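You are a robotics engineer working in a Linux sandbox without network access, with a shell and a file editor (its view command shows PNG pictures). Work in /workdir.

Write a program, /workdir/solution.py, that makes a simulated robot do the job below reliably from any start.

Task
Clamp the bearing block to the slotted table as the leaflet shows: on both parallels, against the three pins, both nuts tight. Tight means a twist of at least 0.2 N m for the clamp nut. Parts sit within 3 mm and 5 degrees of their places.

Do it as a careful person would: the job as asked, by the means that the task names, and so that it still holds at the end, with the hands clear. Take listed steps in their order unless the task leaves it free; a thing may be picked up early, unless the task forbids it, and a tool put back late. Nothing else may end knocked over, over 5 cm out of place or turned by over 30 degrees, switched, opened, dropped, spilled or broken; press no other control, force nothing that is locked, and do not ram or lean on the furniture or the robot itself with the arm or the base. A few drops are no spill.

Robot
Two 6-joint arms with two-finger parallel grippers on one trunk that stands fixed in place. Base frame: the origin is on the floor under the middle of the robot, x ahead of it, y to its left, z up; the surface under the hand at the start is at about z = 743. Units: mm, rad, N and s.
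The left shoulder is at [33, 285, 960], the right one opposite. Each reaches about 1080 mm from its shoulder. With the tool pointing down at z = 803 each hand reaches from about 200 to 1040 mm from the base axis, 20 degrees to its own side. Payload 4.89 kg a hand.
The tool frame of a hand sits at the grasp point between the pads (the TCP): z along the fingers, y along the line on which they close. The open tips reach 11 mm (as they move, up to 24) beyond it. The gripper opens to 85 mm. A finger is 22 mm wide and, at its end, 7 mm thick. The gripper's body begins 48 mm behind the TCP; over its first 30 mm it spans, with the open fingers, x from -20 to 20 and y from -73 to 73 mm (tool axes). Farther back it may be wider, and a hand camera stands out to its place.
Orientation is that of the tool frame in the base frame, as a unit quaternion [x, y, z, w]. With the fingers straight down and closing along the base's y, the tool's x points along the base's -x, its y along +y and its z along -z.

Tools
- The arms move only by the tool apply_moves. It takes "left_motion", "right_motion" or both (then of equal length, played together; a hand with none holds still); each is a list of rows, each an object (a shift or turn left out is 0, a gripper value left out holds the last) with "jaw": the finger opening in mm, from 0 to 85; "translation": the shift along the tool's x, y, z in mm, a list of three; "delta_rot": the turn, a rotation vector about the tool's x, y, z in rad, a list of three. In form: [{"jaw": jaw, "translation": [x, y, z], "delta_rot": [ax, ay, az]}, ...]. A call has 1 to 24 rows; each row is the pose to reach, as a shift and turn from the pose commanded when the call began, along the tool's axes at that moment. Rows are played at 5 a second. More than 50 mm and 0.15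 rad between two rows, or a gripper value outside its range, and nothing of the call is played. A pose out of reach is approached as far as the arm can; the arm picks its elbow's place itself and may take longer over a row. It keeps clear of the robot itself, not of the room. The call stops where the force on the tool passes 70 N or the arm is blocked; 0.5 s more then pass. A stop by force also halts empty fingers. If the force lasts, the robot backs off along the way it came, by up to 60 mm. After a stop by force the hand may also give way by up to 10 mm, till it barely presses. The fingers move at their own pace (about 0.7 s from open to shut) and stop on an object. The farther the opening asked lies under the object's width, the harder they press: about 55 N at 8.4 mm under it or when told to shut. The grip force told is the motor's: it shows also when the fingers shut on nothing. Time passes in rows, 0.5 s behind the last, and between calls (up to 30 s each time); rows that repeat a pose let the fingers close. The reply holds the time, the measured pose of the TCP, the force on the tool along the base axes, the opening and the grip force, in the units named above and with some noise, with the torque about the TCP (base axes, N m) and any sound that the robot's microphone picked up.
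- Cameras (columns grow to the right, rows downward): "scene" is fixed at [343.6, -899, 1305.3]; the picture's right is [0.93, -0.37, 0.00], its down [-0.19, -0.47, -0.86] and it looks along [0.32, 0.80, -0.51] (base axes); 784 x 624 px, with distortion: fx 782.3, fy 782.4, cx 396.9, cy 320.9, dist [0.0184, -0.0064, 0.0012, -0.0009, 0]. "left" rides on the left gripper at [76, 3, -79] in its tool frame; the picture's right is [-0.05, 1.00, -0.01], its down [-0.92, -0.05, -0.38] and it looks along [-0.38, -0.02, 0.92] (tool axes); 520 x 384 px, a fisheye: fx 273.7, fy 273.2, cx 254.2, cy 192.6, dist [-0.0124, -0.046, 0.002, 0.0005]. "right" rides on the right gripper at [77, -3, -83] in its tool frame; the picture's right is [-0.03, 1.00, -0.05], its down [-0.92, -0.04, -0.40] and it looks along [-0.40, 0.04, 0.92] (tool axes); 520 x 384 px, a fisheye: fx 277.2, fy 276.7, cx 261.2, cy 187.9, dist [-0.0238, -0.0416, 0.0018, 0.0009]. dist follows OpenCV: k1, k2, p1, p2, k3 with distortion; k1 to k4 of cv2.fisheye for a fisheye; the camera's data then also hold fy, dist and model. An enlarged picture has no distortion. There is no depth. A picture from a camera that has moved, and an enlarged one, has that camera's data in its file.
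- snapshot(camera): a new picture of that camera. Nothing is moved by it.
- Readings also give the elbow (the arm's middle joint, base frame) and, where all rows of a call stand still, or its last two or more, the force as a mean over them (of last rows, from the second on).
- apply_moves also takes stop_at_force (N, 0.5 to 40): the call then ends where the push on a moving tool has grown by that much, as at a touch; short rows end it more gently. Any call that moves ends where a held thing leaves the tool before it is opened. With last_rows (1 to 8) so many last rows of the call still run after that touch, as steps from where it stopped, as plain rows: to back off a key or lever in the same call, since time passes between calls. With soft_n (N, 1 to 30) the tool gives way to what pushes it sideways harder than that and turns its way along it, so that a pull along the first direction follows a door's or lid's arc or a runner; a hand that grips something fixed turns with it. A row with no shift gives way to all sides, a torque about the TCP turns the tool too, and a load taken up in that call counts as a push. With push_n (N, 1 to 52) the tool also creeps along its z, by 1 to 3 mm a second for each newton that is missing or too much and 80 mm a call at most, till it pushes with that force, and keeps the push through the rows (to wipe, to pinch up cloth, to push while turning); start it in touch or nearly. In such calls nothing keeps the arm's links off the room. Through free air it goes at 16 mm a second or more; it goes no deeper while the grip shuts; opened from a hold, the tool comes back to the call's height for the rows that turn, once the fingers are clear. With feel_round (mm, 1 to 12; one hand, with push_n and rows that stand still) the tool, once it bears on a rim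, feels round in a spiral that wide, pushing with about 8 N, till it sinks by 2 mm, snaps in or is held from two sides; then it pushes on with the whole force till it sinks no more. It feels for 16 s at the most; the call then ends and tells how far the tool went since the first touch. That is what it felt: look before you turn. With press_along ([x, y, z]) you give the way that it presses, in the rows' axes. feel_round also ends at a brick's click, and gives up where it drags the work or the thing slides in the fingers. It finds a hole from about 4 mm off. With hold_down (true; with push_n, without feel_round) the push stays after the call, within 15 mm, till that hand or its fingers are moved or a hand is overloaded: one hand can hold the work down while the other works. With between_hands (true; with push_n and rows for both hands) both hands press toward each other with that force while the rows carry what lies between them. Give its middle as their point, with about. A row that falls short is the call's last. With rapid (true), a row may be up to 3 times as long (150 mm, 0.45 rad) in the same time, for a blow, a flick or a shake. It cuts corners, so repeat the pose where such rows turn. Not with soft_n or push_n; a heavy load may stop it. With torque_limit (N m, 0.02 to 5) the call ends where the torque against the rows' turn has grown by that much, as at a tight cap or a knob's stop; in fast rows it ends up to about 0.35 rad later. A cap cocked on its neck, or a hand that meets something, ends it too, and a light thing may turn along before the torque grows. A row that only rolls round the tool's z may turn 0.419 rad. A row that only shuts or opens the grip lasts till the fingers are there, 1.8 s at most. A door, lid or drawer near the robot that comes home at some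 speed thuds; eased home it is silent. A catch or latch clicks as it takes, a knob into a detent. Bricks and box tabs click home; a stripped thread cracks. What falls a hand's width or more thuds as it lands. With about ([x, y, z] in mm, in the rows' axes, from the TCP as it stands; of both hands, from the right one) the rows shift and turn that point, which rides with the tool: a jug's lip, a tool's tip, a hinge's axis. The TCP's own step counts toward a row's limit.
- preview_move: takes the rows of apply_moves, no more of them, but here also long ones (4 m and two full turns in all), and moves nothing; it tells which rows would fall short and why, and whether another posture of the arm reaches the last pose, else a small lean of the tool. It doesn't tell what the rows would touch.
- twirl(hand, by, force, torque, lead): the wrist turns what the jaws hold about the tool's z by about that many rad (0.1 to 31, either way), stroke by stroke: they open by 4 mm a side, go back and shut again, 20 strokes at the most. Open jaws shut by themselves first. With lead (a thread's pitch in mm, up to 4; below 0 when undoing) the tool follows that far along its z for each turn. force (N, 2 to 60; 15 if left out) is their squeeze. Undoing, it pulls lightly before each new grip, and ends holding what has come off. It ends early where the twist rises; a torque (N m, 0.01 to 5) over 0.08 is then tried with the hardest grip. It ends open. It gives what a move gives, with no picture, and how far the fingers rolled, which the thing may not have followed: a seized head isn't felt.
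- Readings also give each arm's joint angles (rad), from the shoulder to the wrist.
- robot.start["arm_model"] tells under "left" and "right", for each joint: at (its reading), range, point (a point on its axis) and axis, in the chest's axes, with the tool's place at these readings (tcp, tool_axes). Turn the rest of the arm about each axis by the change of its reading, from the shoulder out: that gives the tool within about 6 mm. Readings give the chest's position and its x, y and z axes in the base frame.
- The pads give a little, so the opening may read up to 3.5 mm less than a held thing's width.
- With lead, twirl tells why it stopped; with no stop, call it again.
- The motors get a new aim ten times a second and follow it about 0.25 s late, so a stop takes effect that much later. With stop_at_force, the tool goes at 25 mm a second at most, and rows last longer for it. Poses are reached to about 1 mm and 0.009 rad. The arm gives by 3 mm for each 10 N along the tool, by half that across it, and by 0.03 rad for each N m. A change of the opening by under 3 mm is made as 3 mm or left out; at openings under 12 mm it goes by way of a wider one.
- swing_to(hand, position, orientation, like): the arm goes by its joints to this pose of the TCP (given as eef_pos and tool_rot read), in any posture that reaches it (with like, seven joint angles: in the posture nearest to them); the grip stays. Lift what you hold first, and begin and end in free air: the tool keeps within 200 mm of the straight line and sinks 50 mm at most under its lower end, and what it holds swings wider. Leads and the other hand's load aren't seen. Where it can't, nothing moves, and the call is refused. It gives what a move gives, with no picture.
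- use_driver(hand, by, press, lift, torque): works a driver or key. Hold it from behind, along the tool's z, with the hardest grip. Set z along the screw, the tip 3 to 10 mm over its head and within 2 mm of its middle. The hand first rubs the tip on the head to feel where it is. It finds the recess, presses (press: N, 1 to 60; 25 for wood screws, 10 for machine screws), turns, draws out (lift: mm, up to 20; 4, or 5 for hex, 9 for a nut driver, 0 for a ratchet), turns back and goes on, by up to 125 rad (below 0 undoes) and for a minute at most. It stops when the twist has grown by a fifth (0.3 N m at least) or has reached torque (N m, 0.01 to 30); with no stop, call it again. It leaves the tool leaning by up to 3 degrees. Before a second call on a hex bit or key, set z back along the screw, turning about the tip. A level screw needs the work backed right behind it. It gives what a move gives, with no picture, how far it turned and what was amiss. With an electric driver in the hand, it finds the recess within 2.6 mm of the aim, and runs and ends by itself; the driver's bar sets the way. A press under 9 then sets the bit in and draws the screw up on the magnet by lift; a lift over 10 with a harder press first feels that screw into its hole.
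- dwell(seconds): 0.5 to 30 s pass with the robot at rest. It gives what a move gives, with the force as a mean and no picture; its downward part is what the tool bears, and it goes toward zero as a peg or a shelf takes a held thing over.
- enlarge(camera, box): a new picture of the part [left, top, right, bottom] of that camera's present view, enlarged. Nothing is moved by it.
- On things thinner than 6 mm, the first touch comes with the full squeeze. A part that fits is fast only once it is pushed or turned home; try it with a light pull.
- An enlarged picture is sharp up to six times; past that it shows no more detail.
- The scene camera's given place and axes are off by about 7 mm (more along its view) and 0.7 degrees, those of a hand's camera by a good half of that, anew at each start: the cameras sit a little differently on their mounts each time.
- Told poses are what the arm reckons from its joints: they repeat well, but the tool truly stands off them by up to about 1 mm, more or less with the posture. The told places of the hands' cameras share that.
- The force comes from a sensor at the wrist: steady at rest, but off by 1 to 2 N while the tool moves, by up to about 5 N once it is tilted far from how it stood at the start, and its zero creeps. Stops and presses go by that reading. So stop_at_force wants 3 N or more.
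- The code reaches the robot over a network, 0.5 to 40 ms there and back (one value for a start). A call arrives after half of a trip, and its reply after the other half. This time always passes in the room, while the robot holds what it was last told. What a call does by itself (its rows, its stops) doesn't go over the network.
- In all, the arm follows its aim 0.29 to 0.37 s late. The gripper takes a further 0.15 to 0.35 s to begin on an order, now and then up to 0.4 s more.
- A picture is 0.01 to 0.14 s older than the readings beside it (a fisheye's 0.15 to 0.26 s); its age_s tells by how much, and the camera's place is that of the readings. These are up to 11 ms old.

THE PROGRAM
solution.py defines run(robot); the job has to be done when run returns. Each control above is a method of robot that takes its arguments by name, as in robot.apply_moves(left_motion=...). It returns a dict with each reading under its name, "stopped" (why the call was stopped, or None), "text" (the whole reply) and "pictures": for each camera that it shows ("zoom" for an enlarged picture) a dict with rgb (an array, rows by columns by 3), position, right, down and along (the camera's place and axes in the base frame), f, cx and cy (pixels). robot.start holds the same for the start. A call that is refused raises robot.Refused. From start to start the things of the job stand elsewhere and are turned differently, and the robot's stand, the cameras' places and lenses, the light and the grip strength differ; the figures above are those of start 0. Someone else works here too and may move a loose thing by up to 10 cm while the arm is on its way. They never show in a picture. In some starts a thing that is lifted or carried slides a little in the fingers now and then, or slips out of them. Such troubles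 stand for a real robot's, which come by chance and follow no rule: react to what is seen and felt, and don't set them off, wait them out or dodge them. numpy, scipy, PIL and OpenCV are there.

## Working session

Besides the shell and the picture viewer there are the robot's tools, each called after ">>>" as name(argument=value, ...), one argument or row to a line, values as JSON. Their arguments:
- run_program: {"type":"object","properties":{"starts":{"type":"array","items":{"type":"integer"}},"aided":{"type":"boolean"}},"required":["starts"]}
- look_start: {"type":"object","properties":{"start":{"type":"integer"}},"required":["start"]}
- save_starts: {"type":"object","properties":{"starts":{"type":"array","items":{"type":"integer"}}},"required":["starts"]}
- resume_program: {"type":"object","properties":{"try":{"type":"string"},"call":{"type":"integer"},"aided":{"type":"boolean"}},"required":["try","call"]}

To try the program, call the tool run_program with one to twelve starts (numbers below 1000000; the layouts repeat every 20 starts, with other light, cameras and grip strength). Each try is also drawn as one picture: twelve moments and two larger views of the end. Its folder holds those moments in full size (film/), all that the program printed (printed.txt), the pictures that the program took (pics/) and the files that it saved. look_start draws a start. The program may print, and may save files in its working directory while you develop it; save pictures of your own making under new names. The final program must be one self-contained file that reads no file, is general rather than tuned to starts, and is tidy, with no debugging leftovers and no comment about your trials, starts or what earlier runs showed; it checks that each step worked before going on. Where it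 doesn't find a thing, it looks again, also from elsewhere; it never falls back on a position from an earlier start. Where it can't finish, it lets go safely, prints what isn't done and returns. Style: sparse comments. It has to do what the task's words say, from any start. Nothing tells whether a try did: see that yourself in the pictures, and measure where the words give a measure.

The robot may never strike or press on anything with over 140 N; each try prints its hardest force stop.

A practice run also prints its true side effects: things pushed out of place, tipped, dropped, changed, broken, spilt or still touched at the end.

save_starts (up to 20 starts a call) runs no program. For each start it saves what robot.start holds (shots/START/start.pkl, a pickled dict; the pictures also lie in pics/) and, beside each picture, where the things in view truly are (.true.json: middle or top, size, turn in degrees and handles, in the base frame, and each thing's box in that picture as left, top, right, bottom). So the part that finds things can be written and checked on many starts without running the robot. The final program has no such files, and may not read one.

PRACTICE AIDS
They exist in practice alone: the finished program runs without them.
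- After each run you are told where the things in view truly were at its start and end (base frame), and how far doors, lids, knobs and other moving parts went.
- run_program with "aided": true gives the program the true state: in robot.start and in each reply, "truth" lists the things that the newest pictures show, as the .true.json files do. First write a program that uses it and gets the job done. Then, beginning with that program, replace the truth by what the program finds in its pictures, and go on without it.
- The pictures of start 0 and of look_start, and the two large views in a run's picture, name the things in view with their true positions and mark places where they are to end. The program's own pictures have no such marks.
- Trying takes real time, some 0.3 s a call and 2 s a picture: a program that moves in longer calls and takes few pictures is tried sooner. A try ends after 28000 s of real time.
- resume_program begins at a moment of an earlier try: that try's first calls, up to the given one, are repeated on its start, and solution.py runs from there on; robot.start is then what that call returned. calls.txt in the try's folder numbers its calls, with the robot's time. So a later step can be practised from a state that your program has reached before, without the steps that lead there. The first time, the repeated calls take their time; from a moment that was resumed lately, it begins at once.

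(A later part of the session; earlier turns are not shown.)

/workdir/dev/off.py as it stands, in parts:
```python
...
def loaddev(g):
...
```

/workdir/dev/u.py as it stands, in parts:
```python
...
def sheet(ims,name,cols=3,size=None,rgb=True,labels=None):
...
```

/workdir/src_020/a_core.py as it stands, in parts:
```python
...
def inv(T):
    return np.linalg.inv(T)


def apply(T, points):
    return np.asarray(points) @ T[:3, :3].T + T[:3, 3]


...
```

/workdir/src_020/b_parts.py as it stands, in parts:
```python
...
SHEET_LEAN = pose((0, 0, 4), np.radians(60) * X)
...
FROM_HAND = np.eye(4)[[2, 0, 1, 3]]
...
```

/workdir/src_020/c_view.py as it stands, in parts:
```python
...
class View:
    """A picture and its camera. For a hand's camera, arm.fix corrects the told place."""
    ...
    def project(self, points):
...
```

View /workdir/v/leaf.png

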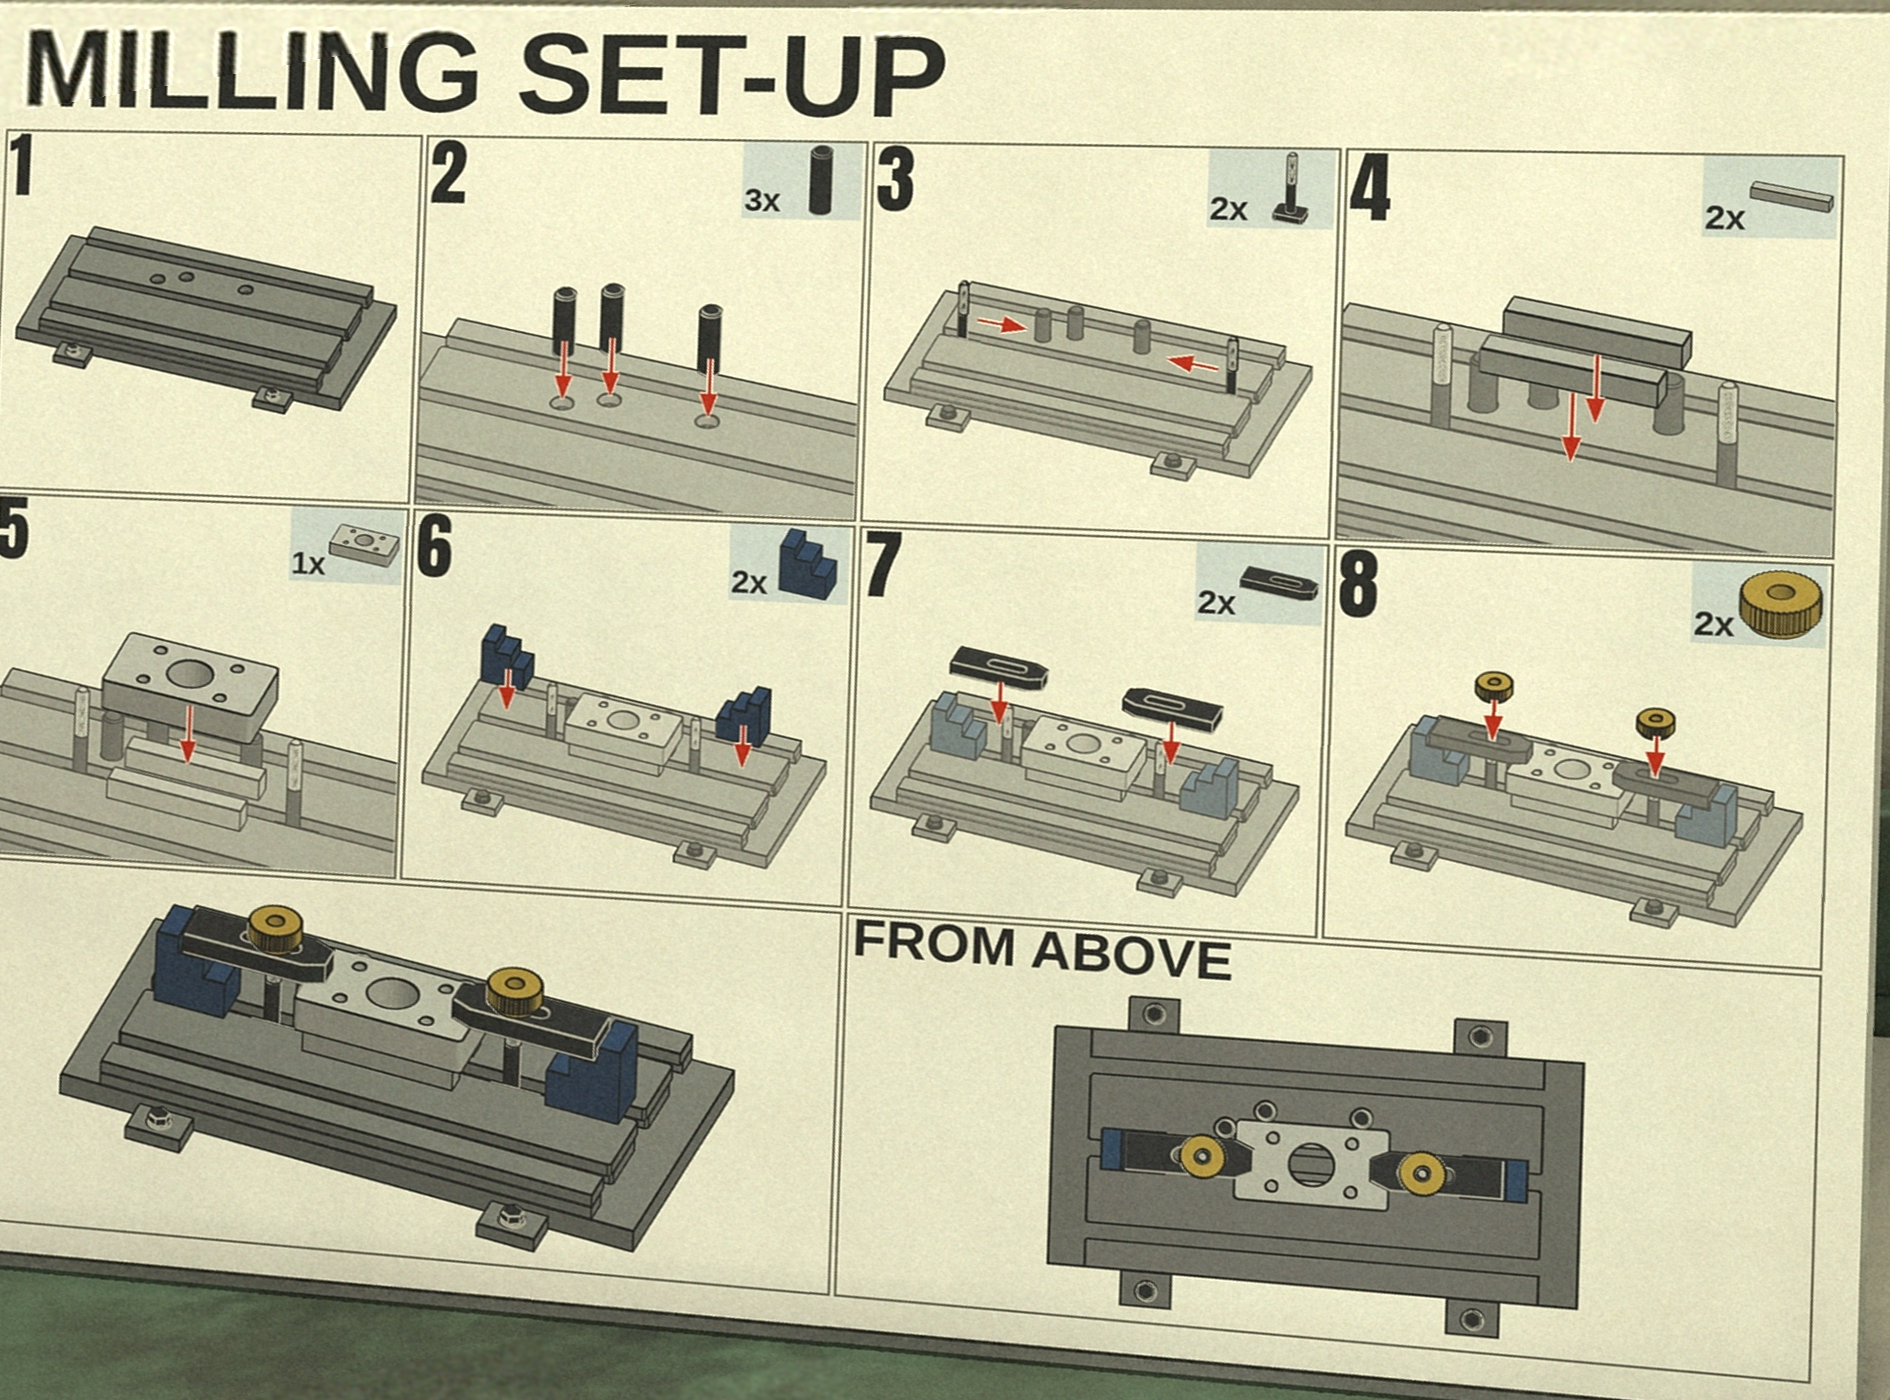

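```bash
cd /workdir && cat > dev/t33.py <<'E'
from dev.off import *
ims=[]
for run in sorted(glob.glob('runs/02[13]_*')):
    job,V,B,d=loaddev(run.split('/')[-1])
    v=View(d['start']['pictures']['scene'])
    T=B.leaflet.T@inv(FROM_HAND)@SHEET_LEAN
    g=np.mgrid[305:-8:-1,-220:220:1].transpose(1,2,0)[...,::-1]; g=np.dstack([g,0*g[...,0]])
    im=cv2.remap(v.rgb,v.project(apply(T,g)).astype(np.float32),None,cv2.INTER_CUBIC).astype(float)
    ims.append(np.clip(im/np.percentile(im,90,axis=(0,1))*240,0,255))
sheet(ims,'a',4)
E
timeout 300 python3 -m dev.t33
```

```text
(no output)
```

View /workdir/v/a.png

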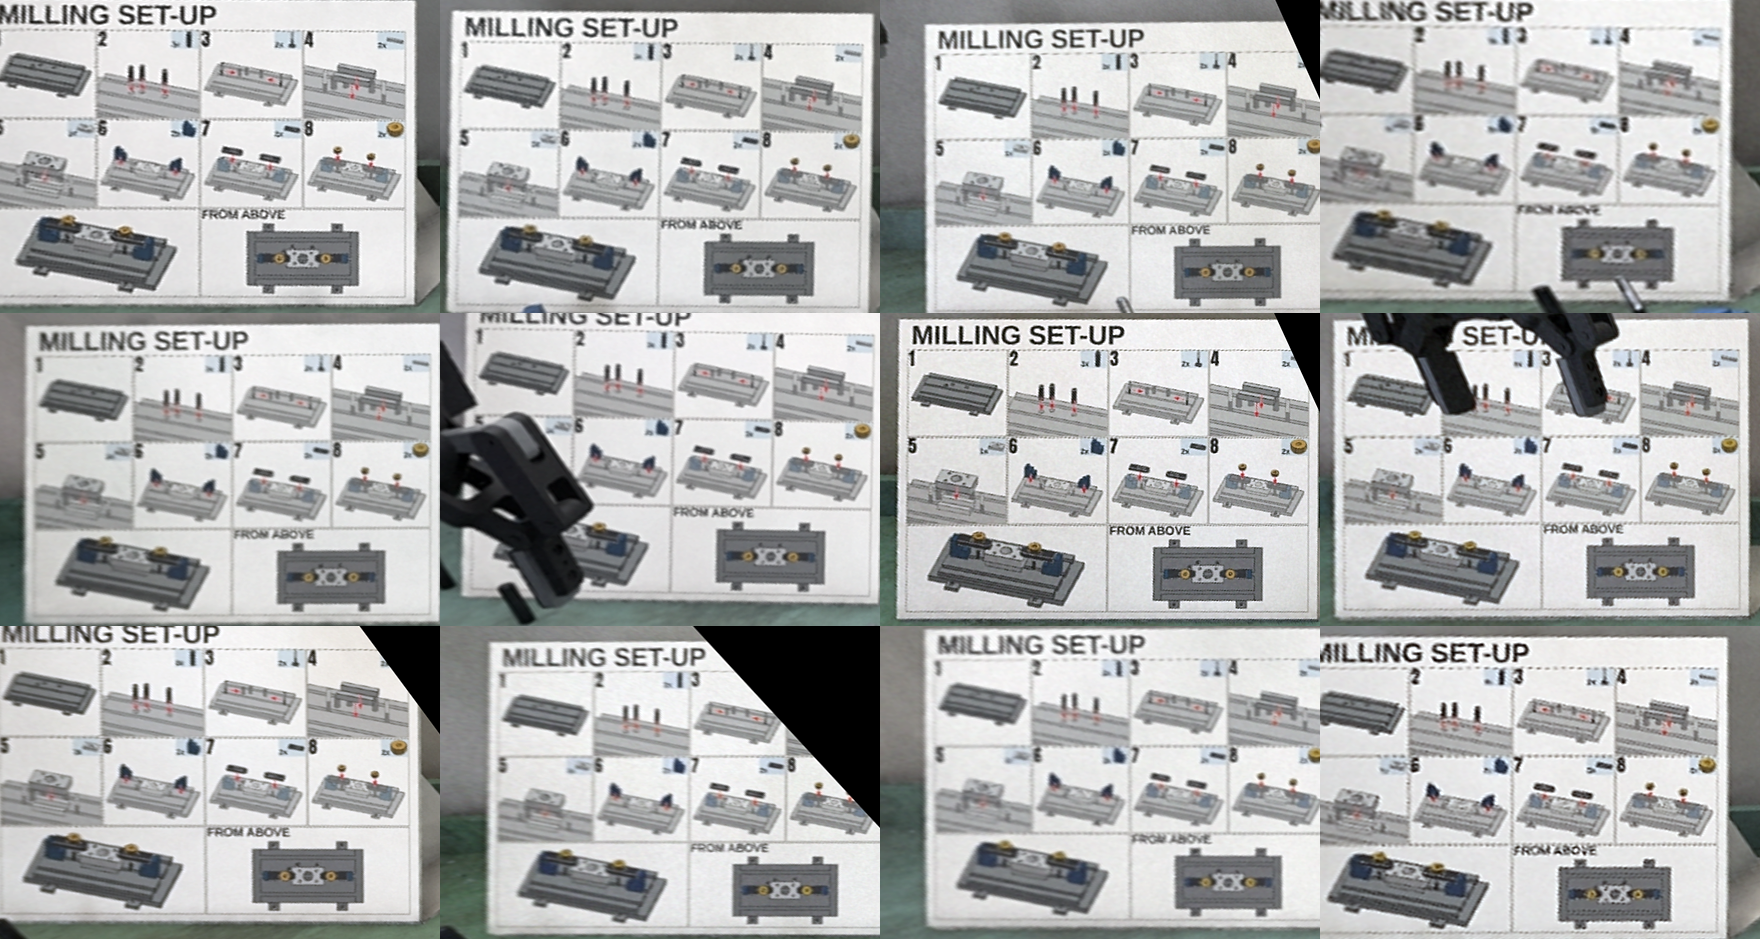

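```bash
cd /workdir && cat mk.sh && wc -l src/*.py && sh mk.sh final && wc -l solution.py && (python3 -m pyflakes solution.py || true) && awk 'length>120' solution.py | wc -l
```

```text
#!/bin/sh
cd /workdir; cat src/*.py > solution.py; [ "$1" = final ] || cat dev/log.py $1 >> solution.py; python3 -m py_compile solution.py
  150 src/a_core.py
  160 src/b_parts.py
  203 src/c_view.py
  168 src/d_arm.py
   77 src/e_find.py
  224 src/f_detect.py
  114 src/f_hull.py
  306 src/g_plan.py
  571 src/h_job.py
 1973 total
1973 solution.py
0
python3.13: No module named pyflakes
```

```bash
cd /workdir && cat src/a_core.py src/b_parts.py src/c_view.py
```

```text
"""Clamps the bearing block to the slotted table, step by step as the leaflet shows."""
import contextlib
import itertools

import cv2
import numpy as np
from scipy import ndimage, spatial
from scipy.spatial.transform import Rotation

X, Y, Z = np.eye(3)


# ---------------------------------------------------------------- poses

def pose(at=(0, 0, 0), turn=(0, 0, 0)):
    T = np.eye(4)
    T[:3, :3] = Rotation.from_rotvec(np.array(turn, float)).as_matrix()
    T[:3, 3] = at
    return T


def flat(x, y, z, yaw=0.0):
    return pose((x, y, z), (0, 0, yaw))


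def inv(T):
    return np.linalg.inv(T)


def apply(T, points):
    return np.asarray(points) @ T[:3, :3].T + T[:3, 3]


def shifted(T, by):
    T = T.copy()
    T[:3, 3] += by
    return T


def turned(T, turn, about=None):
    about = T[:3, 3] if about is None else np.asarray(about)
    return pose(about, turn) @ shifted(T, -about)


def rotvec(T):
    return Rotation.from_matrix(T[:3, :3]).as_rotvec()


def norm(v):
    return np.sqrt(np.einsum("...i,...i", v, v))


def unit(v):
    return v / np.maximum(norm(v), 1e-9)[..., None]


def heading(v):
    return np.arctan2(v[1], v[0])


def wrap(angle, period=2 * np.pi):
    return (angle + period / 2) % period - period / 2


def swing(a, b):
    """The shortest turn that takes direction a to direction b."""
    axis = np.cross(a, b)
    return unit(axis) * np.arctan2(norm(axis), a @ b)


DOWN = pose(turn=np.pi * Y)


# ---------------------------------------------------------------- shapes

def rect(x0, x1, y0, y1):
    (x0, x1), (y0, y1) = sorted((x0, x1)), sorted((y0, y1))
    return np.array([[x0, y0], [x1, y0], [x1, y1], [x0, y1]], float)


def disc(r, x=0.0, y=0.0, stretch=0.0, sides=24):
    a = (np.arange(sides) + 0.5) * 2 * np.pi / sides
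    return np.c_[x + r * np.cos(a) + stretch * np.sign(np.cos(a)), y + r * np.sin(a)]


def outward(outline):
    along = unit(np.roll(outline, -1, 0) - outline)
    return np.c_[along[:, 1], -along[:, 0], np.zeros(len(along))]


class Shape:
    """Convex prisms (outline, bottom, top) with rims of holes (outline, height, facing)."""

    def __init__(self, prisms, rims=(), scale=1.0, spacing=2.0):
        self.planes, self.corners, self.rims = [], [], []
        lines = []
        for outline, low, high in prisms:
            outline, low, high = outline * scale, low * scale, high * scale
            sides = outward(outline)
            foot, top = (np.c_[outline, np.full(len(outline), z)] for z in (low, high))
            self.planes.append((np.vstack([sides, Z, -Z]), np.r_[(sides * foot).sum(1), high, -low]))
            self.corners.append(np.vstack([foot, top]))
            for i in range(len(outline)):
                lines += [(foot[i - 1], foot[i], sides[i - 1], -Z, 0), (top[i - 1], top[i], sides[i - 1], Z, 0),
                          (foot[i], top[i], sides[i - 1], sides[i], 0)]
        for outline, z, facing in rims:
            ring = np.c_[outline, np.full(len(outline), z)] * scale
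            self.rims.append(ring)
            lines += [(ring[i - 1], ring[i], facing * Z, facing * Z, 1) for i in range(len(ring))]
        self.hull = np.vstack(self.corners)
        self.low, self.high = self.hull.min(0), self.hull.max(0)
        self.middle = (self.low + self.high) / 2
        self.radius = norm(self.hull - self.middle).max()
        self.sample_edges(lines, spacing * scale)

    def sample_edges(self, lines, spacing):
        rows = []
        for a, b, one, other, rim in lines:
            n = max(1, round(norm(b - a) / spacing))
            rows += [np.r_[a + (b - a) * (i + 0.5) / n, unit(b - a), one, other, rim, norm(b - a) / n]
                     for i in range(n)]
        rows = np.array(rows)
        at, one, other = rows[:, :3], rows[:, 6:9], rows[:, 9:12]
        a, b, c = (self.distance(at + 0.05 * d) < -0.01 for d in (one - other, other - one, one + other))
        rows = rows[~((a ^ b) & ~c | a & b & c)]
        self.points, self.tangents, self.one, self.other = (rows[:, i:i + 3] for i in (0, 3, 6, 9))
        self.on_rim, self.lengths = rows[:, 12] > 0, rows[:, 13]
        self.smooth = ((self.one * self.other).sum(1) > 0.8) & ~self.on_rim

    def distance(self, points):
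        """A lower bound on the distance to the surface, negative inside."""
        columns = np.reshape(points, (-1, 3)).T
        away = np.min([(n @ columns - d[:, None]).max(0) for n, d in self.planes], axis=0)
        return away.reshape(np.shape(points)[:-1])

    def hides(self, eye, points, grow=-0.05):
        hidden = np.zeros(len(points), bool)
        for normals, offsets in self.planes:
            start = normals @ eye - offsets - grow
            rate = (points - eye) @ normals.T + 1e-9
            cut = -start / rate
            hidden |= np.where(rate < 0, cut, 0).max(1) < np.minimum(np.where(rate > 0, cut, 1).min(1), 1)
        return hidden

    def visible_edges(self, eye):
        sight = eye - self.points
        one, other = (sight * self.one).sum(1) > 0, (sight * self.other).sum(1) > 0
        index = np.flatnonzero(np.where(self.smooth, one ^ other, one | other))
        index = index[~self.hides(eye, self.points[index])]
        return index, (one ^ other)[index]


# ---------------------------------------------------------------- the set-up, in mm at scale 1
# Table axes: x to the robot's right along the slots, y away from it, z up from the bench.

LEDGE, UNDERCUT, TOP = 13, 20.5, 28
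HOLES = ((-51, 19), (-28, 31), (28, 31))
PITCH = 1.25
SIGNS = (1, -1)
# The leaflet's steps, and where the foot of each part belongs.
STEPS = {"pin": [(x, y, LEDGE) for x, y in HOLES],
         "bolt": [(64 * i, 0, LEDGE) for i in SIGNS],
         "parallel": [(0, 16 * i, TOP) for i in SIGNS],
         "block": [(0, 0, 42)],
         "packer": [(105 * i, 0, TOP) for i in SIGNS],
         "strap": [(72 * i, 0, 62) for i in SIGNS],
         "nut": [(64 * i, 0, 74) for i in SIGNS]}


def blunt(a, b, cut=1.8):
    return np.array([[a, cut - b], [a, b - cut], [a - cut, b], [cut - a, b],
                     [-a, b - cut], [-a, cut - b], [cut - a, -b], [a - cut, -b]])


def table_shape(scale, detailed=True):
    prisms = [(rect(-154, 154, -75, 75), 0, LEDGE)]
    prisms += [(rect(i * 80, i * 110, j * 75, j * 97), 0, 8) for i in SIGNS for j in SIGNS]
    if not detailed:
        return Shape(prisms + [(rect(-132, 132, -75, 75), LEDGE, TOP)], (), scale, 4)
    for j in SIGNS:
        prisms += [(rect(-132, 132, j * a, j * b), UNDERCUT, TOP) for a, b in ((5.3, 46.7), (57.2, 75))]
        prisms += [(rect(-132, 132, j * a, j * b), LEDGE, UNDERCUT) for a, b in ((9.7, 42.3), (61.7, 75))]
        prisms += [(disc(5.5, i * 95, j * 87, sides=12), 8, 15) for i in SIGNS]
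    return Shape(prisms, [(disc(6.3, x, y), TOP, 1) for x, y in HOLES], scale, 4)


def through(outlines, height):
    return [(outline, z, facing) for outline in outlines for z, facing in ((0, -1), (height, 1))]


STRAP = np.array([[-38, -12], [27, -12], [38, -7], [38, 7], [27, 12], [-38, 12]], float)
DRAWINGS = {
    "pin": ([(disc(5.95), 0.4, 41.6)], []),
    "bolt": ([(blunt(13, 8.4), 0, 6.5), (disc(3.95), 6.5, 68.2)], []),
    "parallel": ([(rect(-40, 40, -6, 6), 0, 14)], []),
    "block": ([(blunt(45, 25), 0, 20)],
              through([disc(13.1)] + [disc(3.3, 23 * i, 15 * j, sides=12) for i in SIGNS for j in SIGNS], 20)),
    "packer": ([(rect(a, b, -13, 13), 0, h) for a, b, h in ((-19, -7, 44), (-7, 7, 34), (7, 19, 22))], []),
    "strap": ([(STRAP, 0, 12)], through([disc(4.5, 6, 0, 11.6)], 12)),
    "nut": ([(disc(11), 0, 4), (disc(13.8), 4, 14)], through([disc(4.6)], 14)),
    "small nut": ([(disc(9), 0, 4), (disc(11.2), 4, 13)], through([disc(3.7)], 13)),
    "dowel block": ([(blunt(65, 22), 0, 22)], [(disc(6.5, x), 22, 1) for x in (-45, 0, 45)]),
}
ROUND = ("pin", "nut", "small nut")
# The half turns that leave a part as it was, and the faces it can lie on, as directions that then point down.
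SAME = {"pin": [X], "bolt": [Z], "parallel": [X, Y, Z], "block": [X, Y, Z], "strap": [X], "dowel block": [Z]}
OTHER_FACES = {"pin": [X], "bolt": [(0, 1, 0.072), (1, 0, 0.147)], "parallel": [Y], "block": [Y], "strap": [Y],
               "packer": [Y, -Y, -X, (0.66, 0, 0.75)], "nut": [Z, X]}
SHEET = Shape([(rect(-210, 210, 0, 297), -1, 0)], spacing=8)
SHEET_LEAN = pose((0, 0, 4), np.radians(60) * X)
STAND = Shape([(np.array([[0, 0], [195, 0], [195, 262], [148, 262]], float), -211, 211)], spacing=10)
# What bounds the room over the bench that the table is bolted to.
WALLS = Shape([(rect(-740, -640, -900, 540), 0, 900), (rect(-640, 1100, 440, 540), 0, 900),
               (rect(620, 1100, 190, 440), 0, 270)], spacing=400)


def resting(shape, face):
    """The pose in which a shape lies on that face, its middle over the origin."""
    face = unit(np.array(face, float))
    T = pose(turn=np.pi * X if face[2] > 0.999 else swing(face, -Z))
    corners = apply(T, np.vstack(shape.corners))
    return shifted(T, -np.r_[(corners.min(0) + corners.max(0))[:2] / 2, corners[:, 2].min()])


class Thing:
    """A shape at a pose. score: the share of its edges that was seen; place: where it has been fitted."""

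    def __init__(self, kind, shape, T, score=0.0):
        self.kind, self.shape, self.T, self.score, self.place = kind, shape, T, score, None

    def at(self, T):
        return Thing(self.kind, self.shape, T)

    @property
    def middle(self):
        return apply(self.T, self.shape.middle)

    @property
    def points(self):
        return apply(self.T, self.shape.points)

    def distance(self, points):
        return self.shape.distance(apply(inv(self.T), points))

    def overlaps(self, other, depth=1.0):
        return min(self.distance(other.points).min(), other.distance(self.points).min()) < -depth

    def hides(self, eye, points, grow=-0.05):
        toward = self.middle - eye
        hidden = (unit(points - eye) @ toward) ** 2 > toward @ toward - (self.shape.radius + grow) ** 2
        if hidden.any():
            hidden[hidden] = self.shape.hides(apply(inv(self.T), eye), apply(inv(self.T), points[hidden]), grow)
        return hidden


def flips(thing):
    return [np.eye(4)] + [turned(np.eye(4), np.pi * axis, thing.shape.middle) for axis in SAME.get(thing.kind, [])]


def alike(thing):
    """The moves, in its own frame, that leave a part as it was."""
    spins = np.radians(np.arange(0, 360, 20)) if thing.kind in ROUND else [0]
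    return [flip @ flat(0, 0, 0, spin) for flip in flips(thing) for spin in spins]


class Veil:
    """Keeps the edge points that a test picks out of a fit."""

    def __init__(self, test):
        self.test = test

    def hides(self, eye, points):
        return self.test(points)


# ---------------------------------------------------------------- the gripper

FROM_HAND = np.eye(4)[[2, 0, 1, 3]]
PALM = np.array(list(itertools.product((-35, 35), (-66, -100), (-20, 24))))
HANDS = {}


def fingertip(opening):
    """How far the tips reach beyond the TCP."""
    return np.sqrt(57.5 ** 2 - (opening - 11) ** 2 / 4) - 33.1


def bar(a, b, half):
    a, b = np.array(a), np.array(b)
    side = unit(b - a)[::-1] * [half, -half]
    return [a + side, b + side, b - side, a - side]


def hand_shape(opening):
    """Outlines in the tool's (y, z), drawn out along its x; FROM_HAND takes them to the tool frame."""
    opening = round(opening)
    if opening not in HANDS:
        tip = np.array([opening / 2, fingertip(opening)])
        finger = [(tip + rect(0, 7, -38, 0), 11),
                  (tip + [[2, -2], [9.5, -2], [15, -35], [2, -35]], 8),
                  (tip + [[1, -38], [16, -33], [32, -46], [32, -57], [1, -52]], 14),
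                  (bar(tip + [7.5, -42], [13, -78], 7), 19.5),
                  (bar(tip + [26, -51], [55 + 0.1 * opening, -62 - 0.3 * opening], 8), 14),
                  (rect(30, 73, -95, -58), 14)]
        pieces = [(np.array(outline) * [side, 1], -half, half) for outline, half in finger for side in SIGNS]
        pieces += [(rect(-30, 30, -80, -48), -20, 20), (rect(-40, 40, -200, -62), -38, 38),
                   (rect(-20, 20, -125, -60), 56, 100), (rect(-18, 18, -130, -70), -62, -38)]
        HANDS[opening] = Shape([(cv2.convexHull(np.float32(outline))[:, 0].astype(float), low, high)
                                for outline, low, high in pieces], spacing=15)
    return HANDS[opening]


# ---------------------------------------------------------------- pictures

class View:
    """A picture and its camera. For a hand's camera, arm.fix corrects the told place."""

    def __init__(self, picture, arm=None):
        self.arm = arm
        self.rgb = np.asarray(picture["rgb"])
        self.told = np.eye(4)
        self.told[:3] = np.array([picture[key] for key in ("right", "down", "along", "position")]).T
        self.focal = np.array([picture["f"], picture.get("fy", picture["f"])])
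        self.centre = np.array([picture["cx"], picture["cy"]]) - 0.5
        self.model, self.dist = picture.get("model"), picture.get("dist")
        self.soft = cv2.GaussianBlur(self.rgb.astype(np.float32), (0, 0), 0.8) + 25
        self.odd = -5 * greenness(self.tones)
        self.opening = arm.opening if arm else None
        self.mask_hand()

    @property
    def tones(self):
        return np.log(self.soft)

    @property
    def camera(self):
        return shifted(self.told, self.arm.bias) @ self.arm.fix if self.arm else self.told

    @property
    def eye(self):
        return self.camera[:3, 3]

    @property
    def tool(self):
        return shifted(self.told, self.arm.bias) @ inv(self.arm.mount)

    def project(self, points):
        p = apply(inv(self.camera), points)
        r, k = np.maximum(np.hypot(p[..., 0], p[..., 1]), 1e-9), self.dist
        if self.model == "fisheye":
            a = np.minimum(np.arctan2(r, p[..., 2]), 1.4)
            aa = a * a
            xy = p[..., :2] * (a * (1 + aa * (k[0] + aa * (k[1] + aa * (k[2] + aa * k[3])))) / r)[..., None]
        else:
            xy = p[..., :2] / np.maximum(p[..., 2], 0.2 * r)[..., None]
            if self.model:
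                rr = np.minimum((xy * xy).sum(-1, keepdims=True), 1)
                xy = xy * (1 + rr * (k[0] + rr * k[1]) + 2 * (xy @ [k[3], k[2]])[..., None]) + rr * [k[3], k[2]]
        return xy * self.focal + self.centre

    def mask_hand(self):
        """Notes how far each pixel lies from the camera's own hand and from the picture's border."""
        free = np.zeros(self.rgb.shape[:2], np.uint8)
        free[1:-1, 1:-1] = 1
        if self.model == "fisheye":
            free &= cv2.circle(0 * free, tuple(int(c) for c in self.centre), int(self.focal[0]), 1, -1)
        if self.arm:
            for corners in hand_shape(self.opening).corners[:10] + [PALM]:
                pixels = self.project(apply(self.tool @ FROM_HAND, corners))
                cv2.fillConvexPoly(free, cv2.convexHull(np.int32(pixels.round())), 0)
        self.room = cv2.distanceTransform(free, cv2.DIST_L2, 3)

    def covers(self, pixels, margin=4):
        return sample(self.room, pixels) > margin


def sample(image, pixels):
    if pixels.ndim == 2:
        return sample(image, pixels[None])[0] if len(pixels) else np.zeros((0,) + image.shape[2:])
    return cv2.remap(image, pixels.astype(np.float32), None, cv2.INTER_LINEAR, borderMode=cv2.BORDER_REPLICATE)


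def find_edges(view, pixels, normals, span, against_bench=False):
    """For each pixel, the offset along its normal to the best edge near it, and that edge's contrast."""
    steps = np.arange(-np.ceil(span) - 2, np.ceil(span) + 3)
    across = pixels[:, None] + steps[:, None] * normals[:, None]
    side = (normals[:, ::-1] * [1, -1])[:, None]
    strips = [sample(view.soft, across + k * side) for k in (-1.5, 0, 1.5)]
    mean = sum(strips) / 3
    level = mean[:, 2:-2].mean(-1)
    slope = contrast(mean[:, 2:] - mean[:, :-2])
    askew = contrast(strips[2] - strips[0])[:, 2:-2] / 1.5
    before, here, after = slope[:, :-2], slope[:, 1:-1], slope[:, 2:]
    strength = here / level * ((here >= before) & (here > after) & (askew < 0.6 * here + 0.01 * level))
    if against_bench:
        odd = sample(view.odd, across)
        strength *= ramp(odd[:, :-4] - odd[:, 4:], 0.1, 0.4)
    best = np.arange(len(pixels)), (strength * np.exp(-1.4 * (steps[2:-2] / span) ** 2)).argmax(1)
    bend = np.minimum(before[best] - 2 * here[best] + after[best], -1e-6)
    return steps[2:-2][best[1]] + np.clip(0.5 * (before[best] - after[best]) / bend, -0.5, 0.5), strength[best]


def contrast(change):
    grey = change.mean(-1)
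    return np.sqrt(grey ** 2 + 2 * ((change - grey[..., None]) ** 2).sum(-1))


def greenness(tones):
    return tones[..., 1] - (tones[..., 0] + tones[..., 2]) / 2


def ramp(value, low, high):
    return np.clip((value - low) / (high - low), 0, 1)


class Match:
    """The edges that a shape at pose T should show in a view, paired with those found within span mm."""

    def __init__(self, view, shape, T, span, others=(), against_bench=False):
        self.view = view
        index, outline = shape.visible_edges(apply(inv(T), view.eye))
        points = apply(T, shape.points[index])
        pixels = view.project(points)
        along = view.project(points + 0.1 * shape.tangents[index] @ T[:3, :3].T) - pixels
        length = 10 * norm(along) * shape.lengths[index]
        self.px_per_mm = view.focal[0] / norm(apply(T, shape.middle) - view.eye)
        self.span = max(1.5, span * self.px_per_mm)
        keep = view.covers(pixels, 2 + view.focal[0] / 130) & (outline | (not against_bench))
        for other in others:
            if keep.any():
                keep[keep] = ~other.hides(view.eye, points[keep])
        self.whole = length.sum()
        self.share = length[keep].sum() / max(self.whole, 1e-9)
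        self.points, self.length, self.outline = shape.points[index[keep]], length[keep], outline[keep]
        self.normals = unit(along[keep])[:, ::-1] * [1, -1]
        outside = view.project(points + 0.1 * (shape.one + shape.other)[index] @ T[:3, :3].T) - pixels
        self.normals[(self.normals * outside[keep]).sum(1) < 0] *= -1
        self.offsets = strength = np.zeros(0)
        if keep.any():
            self.offsets, strength = find_edges(view, pixels[keep], self.normals, self.span, against_bench)
        self.found = pixels[keep] + self.offsets[:, None] * self.normals
        self.strength = ramp(strength, 0.025, 0.085)

    def misses(self, T):
        return ((self.view.project(apply(T, self.points)) - self.found) * self.normals).sum(1)

    def weights(self, misses):
        scatter = np.hypot(0.4, 0.15 * self.px_per_mm)
        return self.strength * self.length / 8 / scatter ** 2 / (1 + (2.5 * misses / self.span) ** 2)

    def support(self):
        """The length of edge that is found where it should be, the length looked for, and the whole length."""
        weight = self.length * np.where(self.outline, 1, 0.5)
        slack = np.hypot(0.8, 0.5 * self.px_per_mm)
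        found = weight * self.strength * ramp(abs(self.offsets), 1.6 * slack, 0.8 * slack)
        return found.sum(), weight.sum(), self.whole


def refine(x, sigma, misses, weights, rounds=3):
    """Reweighted Gauss-Newton on x, which is drawn toward zero with the spread sigma."""
    free = np.flatnonzero(sigma)
    here = misses(x)
    slopes = np.array([(misses(x + 1e-4 * np.eye(len(x))[i]) - here) / 1e-4 for i in free]).T
    prior = 1 / np.asarray(sigma, float)[free] ** 2
    step = np.zeros(len(free))
    for _ in range(rounds):
        w = weights(here + slopes @ step)
        step = -np.linalg.solve(slopes.T @ (slopes * w[:, None]) + np.diag(prior),
                                slopes.T @ (w * here) + prior * x[free])
    x = x.copy()
    x[free] += step
    return x


def weigh(matches, misses):
    pieces = np.split(misses, np.cumsum([len(m.points) for m in matches]))
    return np.concatenate([m.weights(piece) for m, piece in zip(matches, pieces)] + [np.ones(len(pieces[-1]))])


def support(matches):
    found, wanted, whole = np.sum([m.support() for m in matches] + [(0, 1e-6, 0)], axis=0)
    return found / max(wanted, 0.12 * whole)


def fit(views, things, sigma, spans, others=(), frame=None, against_bench=False):
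    """The common move that lays things onto their edges, and the share of their edges that is then found.

    sigma: how far they may shift along and turn about the frame's axes.
    """
    frame = pose(things[0].middle) if frame is None else frame
    pairs = list(itertools.product(views, things))

    def move(y):
        return frame @ pose(y[:3], y[3:]) @ inv(frame)

    def match(span):
        return [Match(view, thing.shape, move(x) @ thing.T, span, [other for other in others if other is not thing],
                      against_bench) for view, thing in pairs]

    def misses(y):
        D = move(y)
        return np.concatenate([m.misses(D @ thing.T) for m, (_, thing) in zip(matches, pairs)])

    x = np.zeros(6)
    for span in spans:
        matches = match(span)
        x = refine(x, sigma, misses, lambda values: weigh(matches, values))
    return move(x), support(match(1))


def fitted(views, thing, *args, **options):
    D, score = fit(views, [thing], *args, **options)
    return Thing(thing.kind, thing.shape, D @ thing.T, score)
```

```bash
cd /workdir && cat src/d_arm.py src/e_find.py
```

```text
# ---------------------------------------------------------------- arms

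class Trouble(Exception):
    """A step did not work."""


class Dropped(Trouble):
    """The part left the fingers."""


class Mislaid(Trouble):
    """A part is not where it was thought to be."""

    def __init__(self, message, thing):
        super().__init__(message)
        self.thing = thing


class Hopeless(Exception):
    """The job can't be finished."""


def attitude(lean, spin):
    """The tool's orientation: spun about the vertical from DOWN, then leant by a rotation vector."""
    return pose(turn=lean) @ pose(turn=spin * Z) @ DOWN


def lean_and_spin(T):
    lean = swing(-Z, T[:3, 2])
    return lean, heading((pose(turn=-lean) @ T @ DOWN)[:3, 0])


class Arm:
    """One arm. Poses are those it tells plus bias, so that both arms agree on where the table is."""

    def __init__(self, robot, name):
        self.robot, self.name, self.reading = robot, name, robot.start
        self.side = 1 if name == "left" else -1
        self.bias, self.fix, self.mounts = np.zeros(3), np.eye(4), []
        self.gripped = 0.0
        self.aim = self.tool
        self.note_mount(robot.start["pictures"][name])
        model = robot.start["arm_model"][name]
        point, axis = np.array(model["point"]), np.array(model["axis"])
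        self.base = point[0] + robot.start["chest position"]
        self.offset = (point[5] - point[0]) @ axis[1]
        self.length = sum(norm(np.cross(point[b] - point[a], axis[1])) for a, b in ((1, 3), (3, 4)))
        self.wrist_link = abs((point[6] - point[4]) @ axis[5])
        self.hand_length = abs((model["tcp"] - point[5]) @ axis[6])
        self.roll_sign = np.sign(axis[6] @ self.aim[:3, 2])
        self.rest = shifted(DOWN, self.base + [290, -120 * self.side, 90])

    @property
    def tool(self):
        turn = Rotation.from_quat(self.reading[self.name + "_tool_rot"]).as_rotvec()
        return pose(self.reading[self.name + "_eef_pos"] + self.bias, turn)

    @property
    def opening(self):
        return self.reading[self.name + "_opening"]

    @property
    def twist(self):
        return self.reading[self.name + "_torque"][2]

    @property
    def roll(self):
        return self.roll_sign * self.reading[self.name + "_joint angles"][-1]

    def posture(self, T):
        """For a tool pose: the shoulder's bearing, the wrist's roll, the arm's stretch, the wrist's joints."""
        wrist = T[:3, 3] - self.hand_length * T[:3, 2]
        out = wrist - self.base
        bearing = heading(out) - np.arcsin(np.clip(self.offset / norm(out[:2]), -1, 1))
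        across = np.array([-np.sin(bearing), np.cos(bearing), 0])
        link = unit(np.cross(T[:3, 2], across))
        middle = wrist - self.wrist_link * link
        inner = middle - self.offset * across
        roll = np.arctan2(-link @ T[:3, 1], -link @ T[:3, 0])
        return bearing, roll, norm(inner - self.base), np.array([wrist, middle, inner])

    def reaches(self, T, spare=0.0):
        _, roll, stretch, joints = self.posture(T)
        idle_hand = self.rest[:2, 3] * [1, -1]
        return (abs(roll) < 2.95 - spare / 100 and 260 < stretch < self.length - 8 - spare
                and norm(np.vstack([joints, T[:3, 3]])[:, :2] - idle_hand).min() > 210 + spare)

    def between(self, start, end, step=45.0, turn=0.14):
        """Poses from start to end, spinning the way round that the wrist allows."""
        (lean0, spin0), (lean1, spin1) = lean_and_spin(start), lean_and_spin(end)
        by_joints = sum(self.posture(end)[:2]) - sum(self.posture(start)[:2])
        spin = by_joints + wrap(spin1 - spin0 - by_joints)
        shift = end[:3, 3] - start[:3, 3]
        n = int(max(norm(shift) / step, (abs(spin) + norm(lean1 - lean0)) / turn)) + 1
        return [shifted(attitude(lean0 + f * (lean1 - lean0), spin0 + f * spin), start[:3, 3] + f * shift)
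                for f in np.arange(1, n + 1) / n]

    def play(self, poses, jaw=None, **options):
        """Plays the poses as rows; returns why that was stopped, or None."""
        for first in range(0, len(poses), 24):
            batch = poses[first:first + 24]
            rows = [{"translation": D[:3, 3].tolist(), "delta_rot": rotvec(D).tolist()}
                    for D in (inv(self.aim) @ T for T in batch)]
            if jaw is not None:
                rows[0]["jaw"] = float(np.clip(jaw, 0, 85))
            try:
                self.reading = self.robot.apply_moves(**{self.name + "_motion": rows}, **options)
            except self.robot.Refused as refusal:
                raise Trouble(f"a move was refused: {refusal}") from None
            stopped = self.reading["stopped"]
            self.aim = self.tool if stopped else batch[-1]
            if "left the tool" in (stopped or "") or self.opening < self.gripped - 5:
                self.gripped = 0.0
                raise Dropped("a part slipped out of the fingers")
            if stopped:
                return stopped
        return None

    def move(self, stations, jaw=None, step=45.0, **options):
        """Goes by the stations. The arm has a dead band, so one reading corrects the aim only in part."""
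        poses = []
        for start, end in zip([self.aim] + list(stations), stations):
            poses += self.between(start, end, step)
        stopped = self.play(poses + poses[-1:] * 2, jaw, **options)
        error = inv(self.aim) @ self.tool
        far = norm(error[:3, 3]) > 1.5 or norm(rotvec(error)) > 0.015
        self.aim = self.tool if far else self.aim @ pose(0.6 * error[:3, 3], 0.4 * rotvec(error))
        return stopped or ("it fell short" if norm(error[:3, 3]) > 8 else None)

    def go(self, *stations, jaw=None, step=45.0):
        stopped = self.move(stations, jaw, step)
        if stopped:
            raise Trouble(f"the {self.name} arm did not get there: {stopped}")

    def feel(self, target, force, step=2.0):
        """A slow move that ends at a touch; tells whether it did."""
        return bool(self.move([target], None, step, stop_at_force=force))

    def screw(self, angle, lead=0.0, step=0.4, about=None, **options):
        """Turns the tool clockwise, seen from above, and sinks by the lead for each turn."""
        axis = self.aim[:3, 2] if about is None else -Z
        angles = np.linspace(0, angle, int(abs(angle) / step) + 2)[1:]
        return self.play([shifted(turned(self.aim, a * axis, about), -lead * a / (2 * np.pi) * Z) for a in angles],
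                         **options)

    def set_jaw(self, opening):
        self.gripped = 0.0
        self.play([self.aim] * 3, opening)

    def grip(self, width):
        """Shuts the fingers; tells whether they hold something that wide."""
        self.set_jaw(0)
        self.gripped = width if abs(self.opening - width) < 4 else 0.0
        return self.gripped > 0

    def note_mount(self, picture):
        told = np.eye(4)
        told[:3] = np.array([picture[key] for key in ("right", "down", "along", "position")]).T
        self.mounts.append(inv(self.tool) @ shifted(told, self.bias))
        mean = np.mean(self.mounts, axis=0)
        self.mount = pose(mean[:3, 3], rotvec(mean))

    def look(self):
        picture = self.robot.snapshot(camera=self.name)["pictures"][self.name]
        self.note_mount(picture)
        return View(picture, self)


# ---------------------------------------------------------------- finding the table and the leaflet

def ground(x0, x1, y0, y1, z, step):
    grid = np.mgrid[x0:x1:step, y0:y1:step].transpose(1, 2, 0)
    return np.dstack([grid, np.full(grid.shape[:2], float(z))])


def rough_table(views, bench):
    """The best place for a grey plate with green all round it: its merit, pose and scale."""
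    grid = ground(300, 1100, -600, 600, bench + LEDGE, 4)
    grey, seen = np.zeros((2,) + grid.shape[:2])
    for view in views:
        pixels = view.project(grid)
        covered, green = view.covers(pixels, 12), sample(greenness(view.tones), pixels)
        least, usual = np.percentile(green[covered], [8, 70])
        grey += covered * (2 * ramp(green, usual, least) - 1)
        seen += covered
    grey = np.float32(grey / np.maximum(seen, 1))
    places = []
    for yaw, scale in itertools.product(np.radians(np.arange(-135, -44, 2.5)), (0.93, 0.97, 1.01, 1.05)):
        local = abs(apply(flat(0, 0, 0, -yaw), ground(-200, 201, -200, 201, 0, 4)))
        beyond = np.maximum(local[..., 0] - 154 * scale, local[..., 1] - 75 * scale) - 2
        inside, outside = (-40 < beyond) & (beyond < 0), (0 < beyond) & (beyond < 30)
        kernel = np.float32(inside / inside.sum() - outside / outside.sum()) / 2
        merit = cv2.filter2D(grey, -1, kernel, borderType=cv2.BORDER_CONSTANT)
        best = np.unravel_index(merit.argmax(), merit.shape)
        places.append((merit[best], flat(*grid[best][:2], bench, yaw), scale))
    return max(places, key=lambda place: place[0])


def calibrate(views, arms, table, scale, spans, touches=()):
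    """Fits the table's pose and scale together with each camera's seat and each arm's bias.

    touches: (arm, told height of its fingertips on the table's top).
    """
    plain, detailed = table_shape(1, False), table_shape(1)
    x = np.concatenate([np.zeros(5)] + [np.r_[arm.fix[:3, 3], rotvec(arm.fix), arm.bias] for arm in arms])

    def adopt(y):
        for arm, own in zip(arms, y[5:].reshape(-1, 9)):
            arm.fix, arm.bias = pose(own[:3], own[3:6]), own[6:]
        return table @ flat(*y[:4]) @ np.diag([scale + y[4]] * 3 + [1])

    def misses(y):
        T = adopt(y)
        felt = [(height + arm.bias[2] - apply(T, TOP * Z)[2]) / 0.01 for arm, height in touches]
        return np.concatenate([m.misses(T) for m in matches] + [felt])

    for span in spans:
        coarse = span > 3.5
        matches = [Match(view, plain if coarse else detailed, adopt(x), span, against_bench=coarse) for view in views]
        sigma = [20, 20, 10, 0.1, 0.05] + ([3, 3, 6] + [0.005] * 3 + [0 if coarse else 0.1] * 3) * len(arms)
        x = refine(x, sigma, misses, lambda values: weigh(matches, values))
    adopt(x)
    return table @ flat(*x[:4]), scale + x[4], min(support([m for m in matches if m.view.arm is arm]) for arm in arms)


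def find_leaflet(views, table):
    """The leaning sheet behind the table: light just inside its border, darker just outside."""
    up, along = np.linspace(10, 150, 8), np.linspace(-200, 200, 16)
    inside, outside = (np.array([[side * (210 + out), v, 0] for v in up for side in SIGNS]
                                + [[u, -out, 0] for u in along]) for out in (-10, 10))
    spots = apply(table, ground(-200, 300, 120, 360, 0, 10)).reshape(-1, 1, 3)
    places = []
    for yaw in heading(table[:3, 0]) + np.radians(np.arange(-24, 25, 3)):
        T = flat(0, 0, 0, yaw) @ SHEET_LEAN
        merit = 0
        for view in views:
            a, b = (view.project(spots + apply(T, ring)) for ring in (inside, outside))
            step = np.log(sample(view.soft, a) / sample(view.soft, b))[..., 0]
            merit += (np.clip(step, -0.6, 0.6) * (view.covers(a) & view.covers(b))).sum(1)
        places.append((merit.max(), shifted(T, spots[merit.argmax(), 0])))
    T = max(places, key=lambda place: place[0])[1]
    return fitted(views, Thing("leaflet", SHEET, T), (20, 20, 0, 0.03, 0, 0.1), (12, 8, 5, 3, 2),
                  frame=T @ inv(SHEET_LEAN))
```

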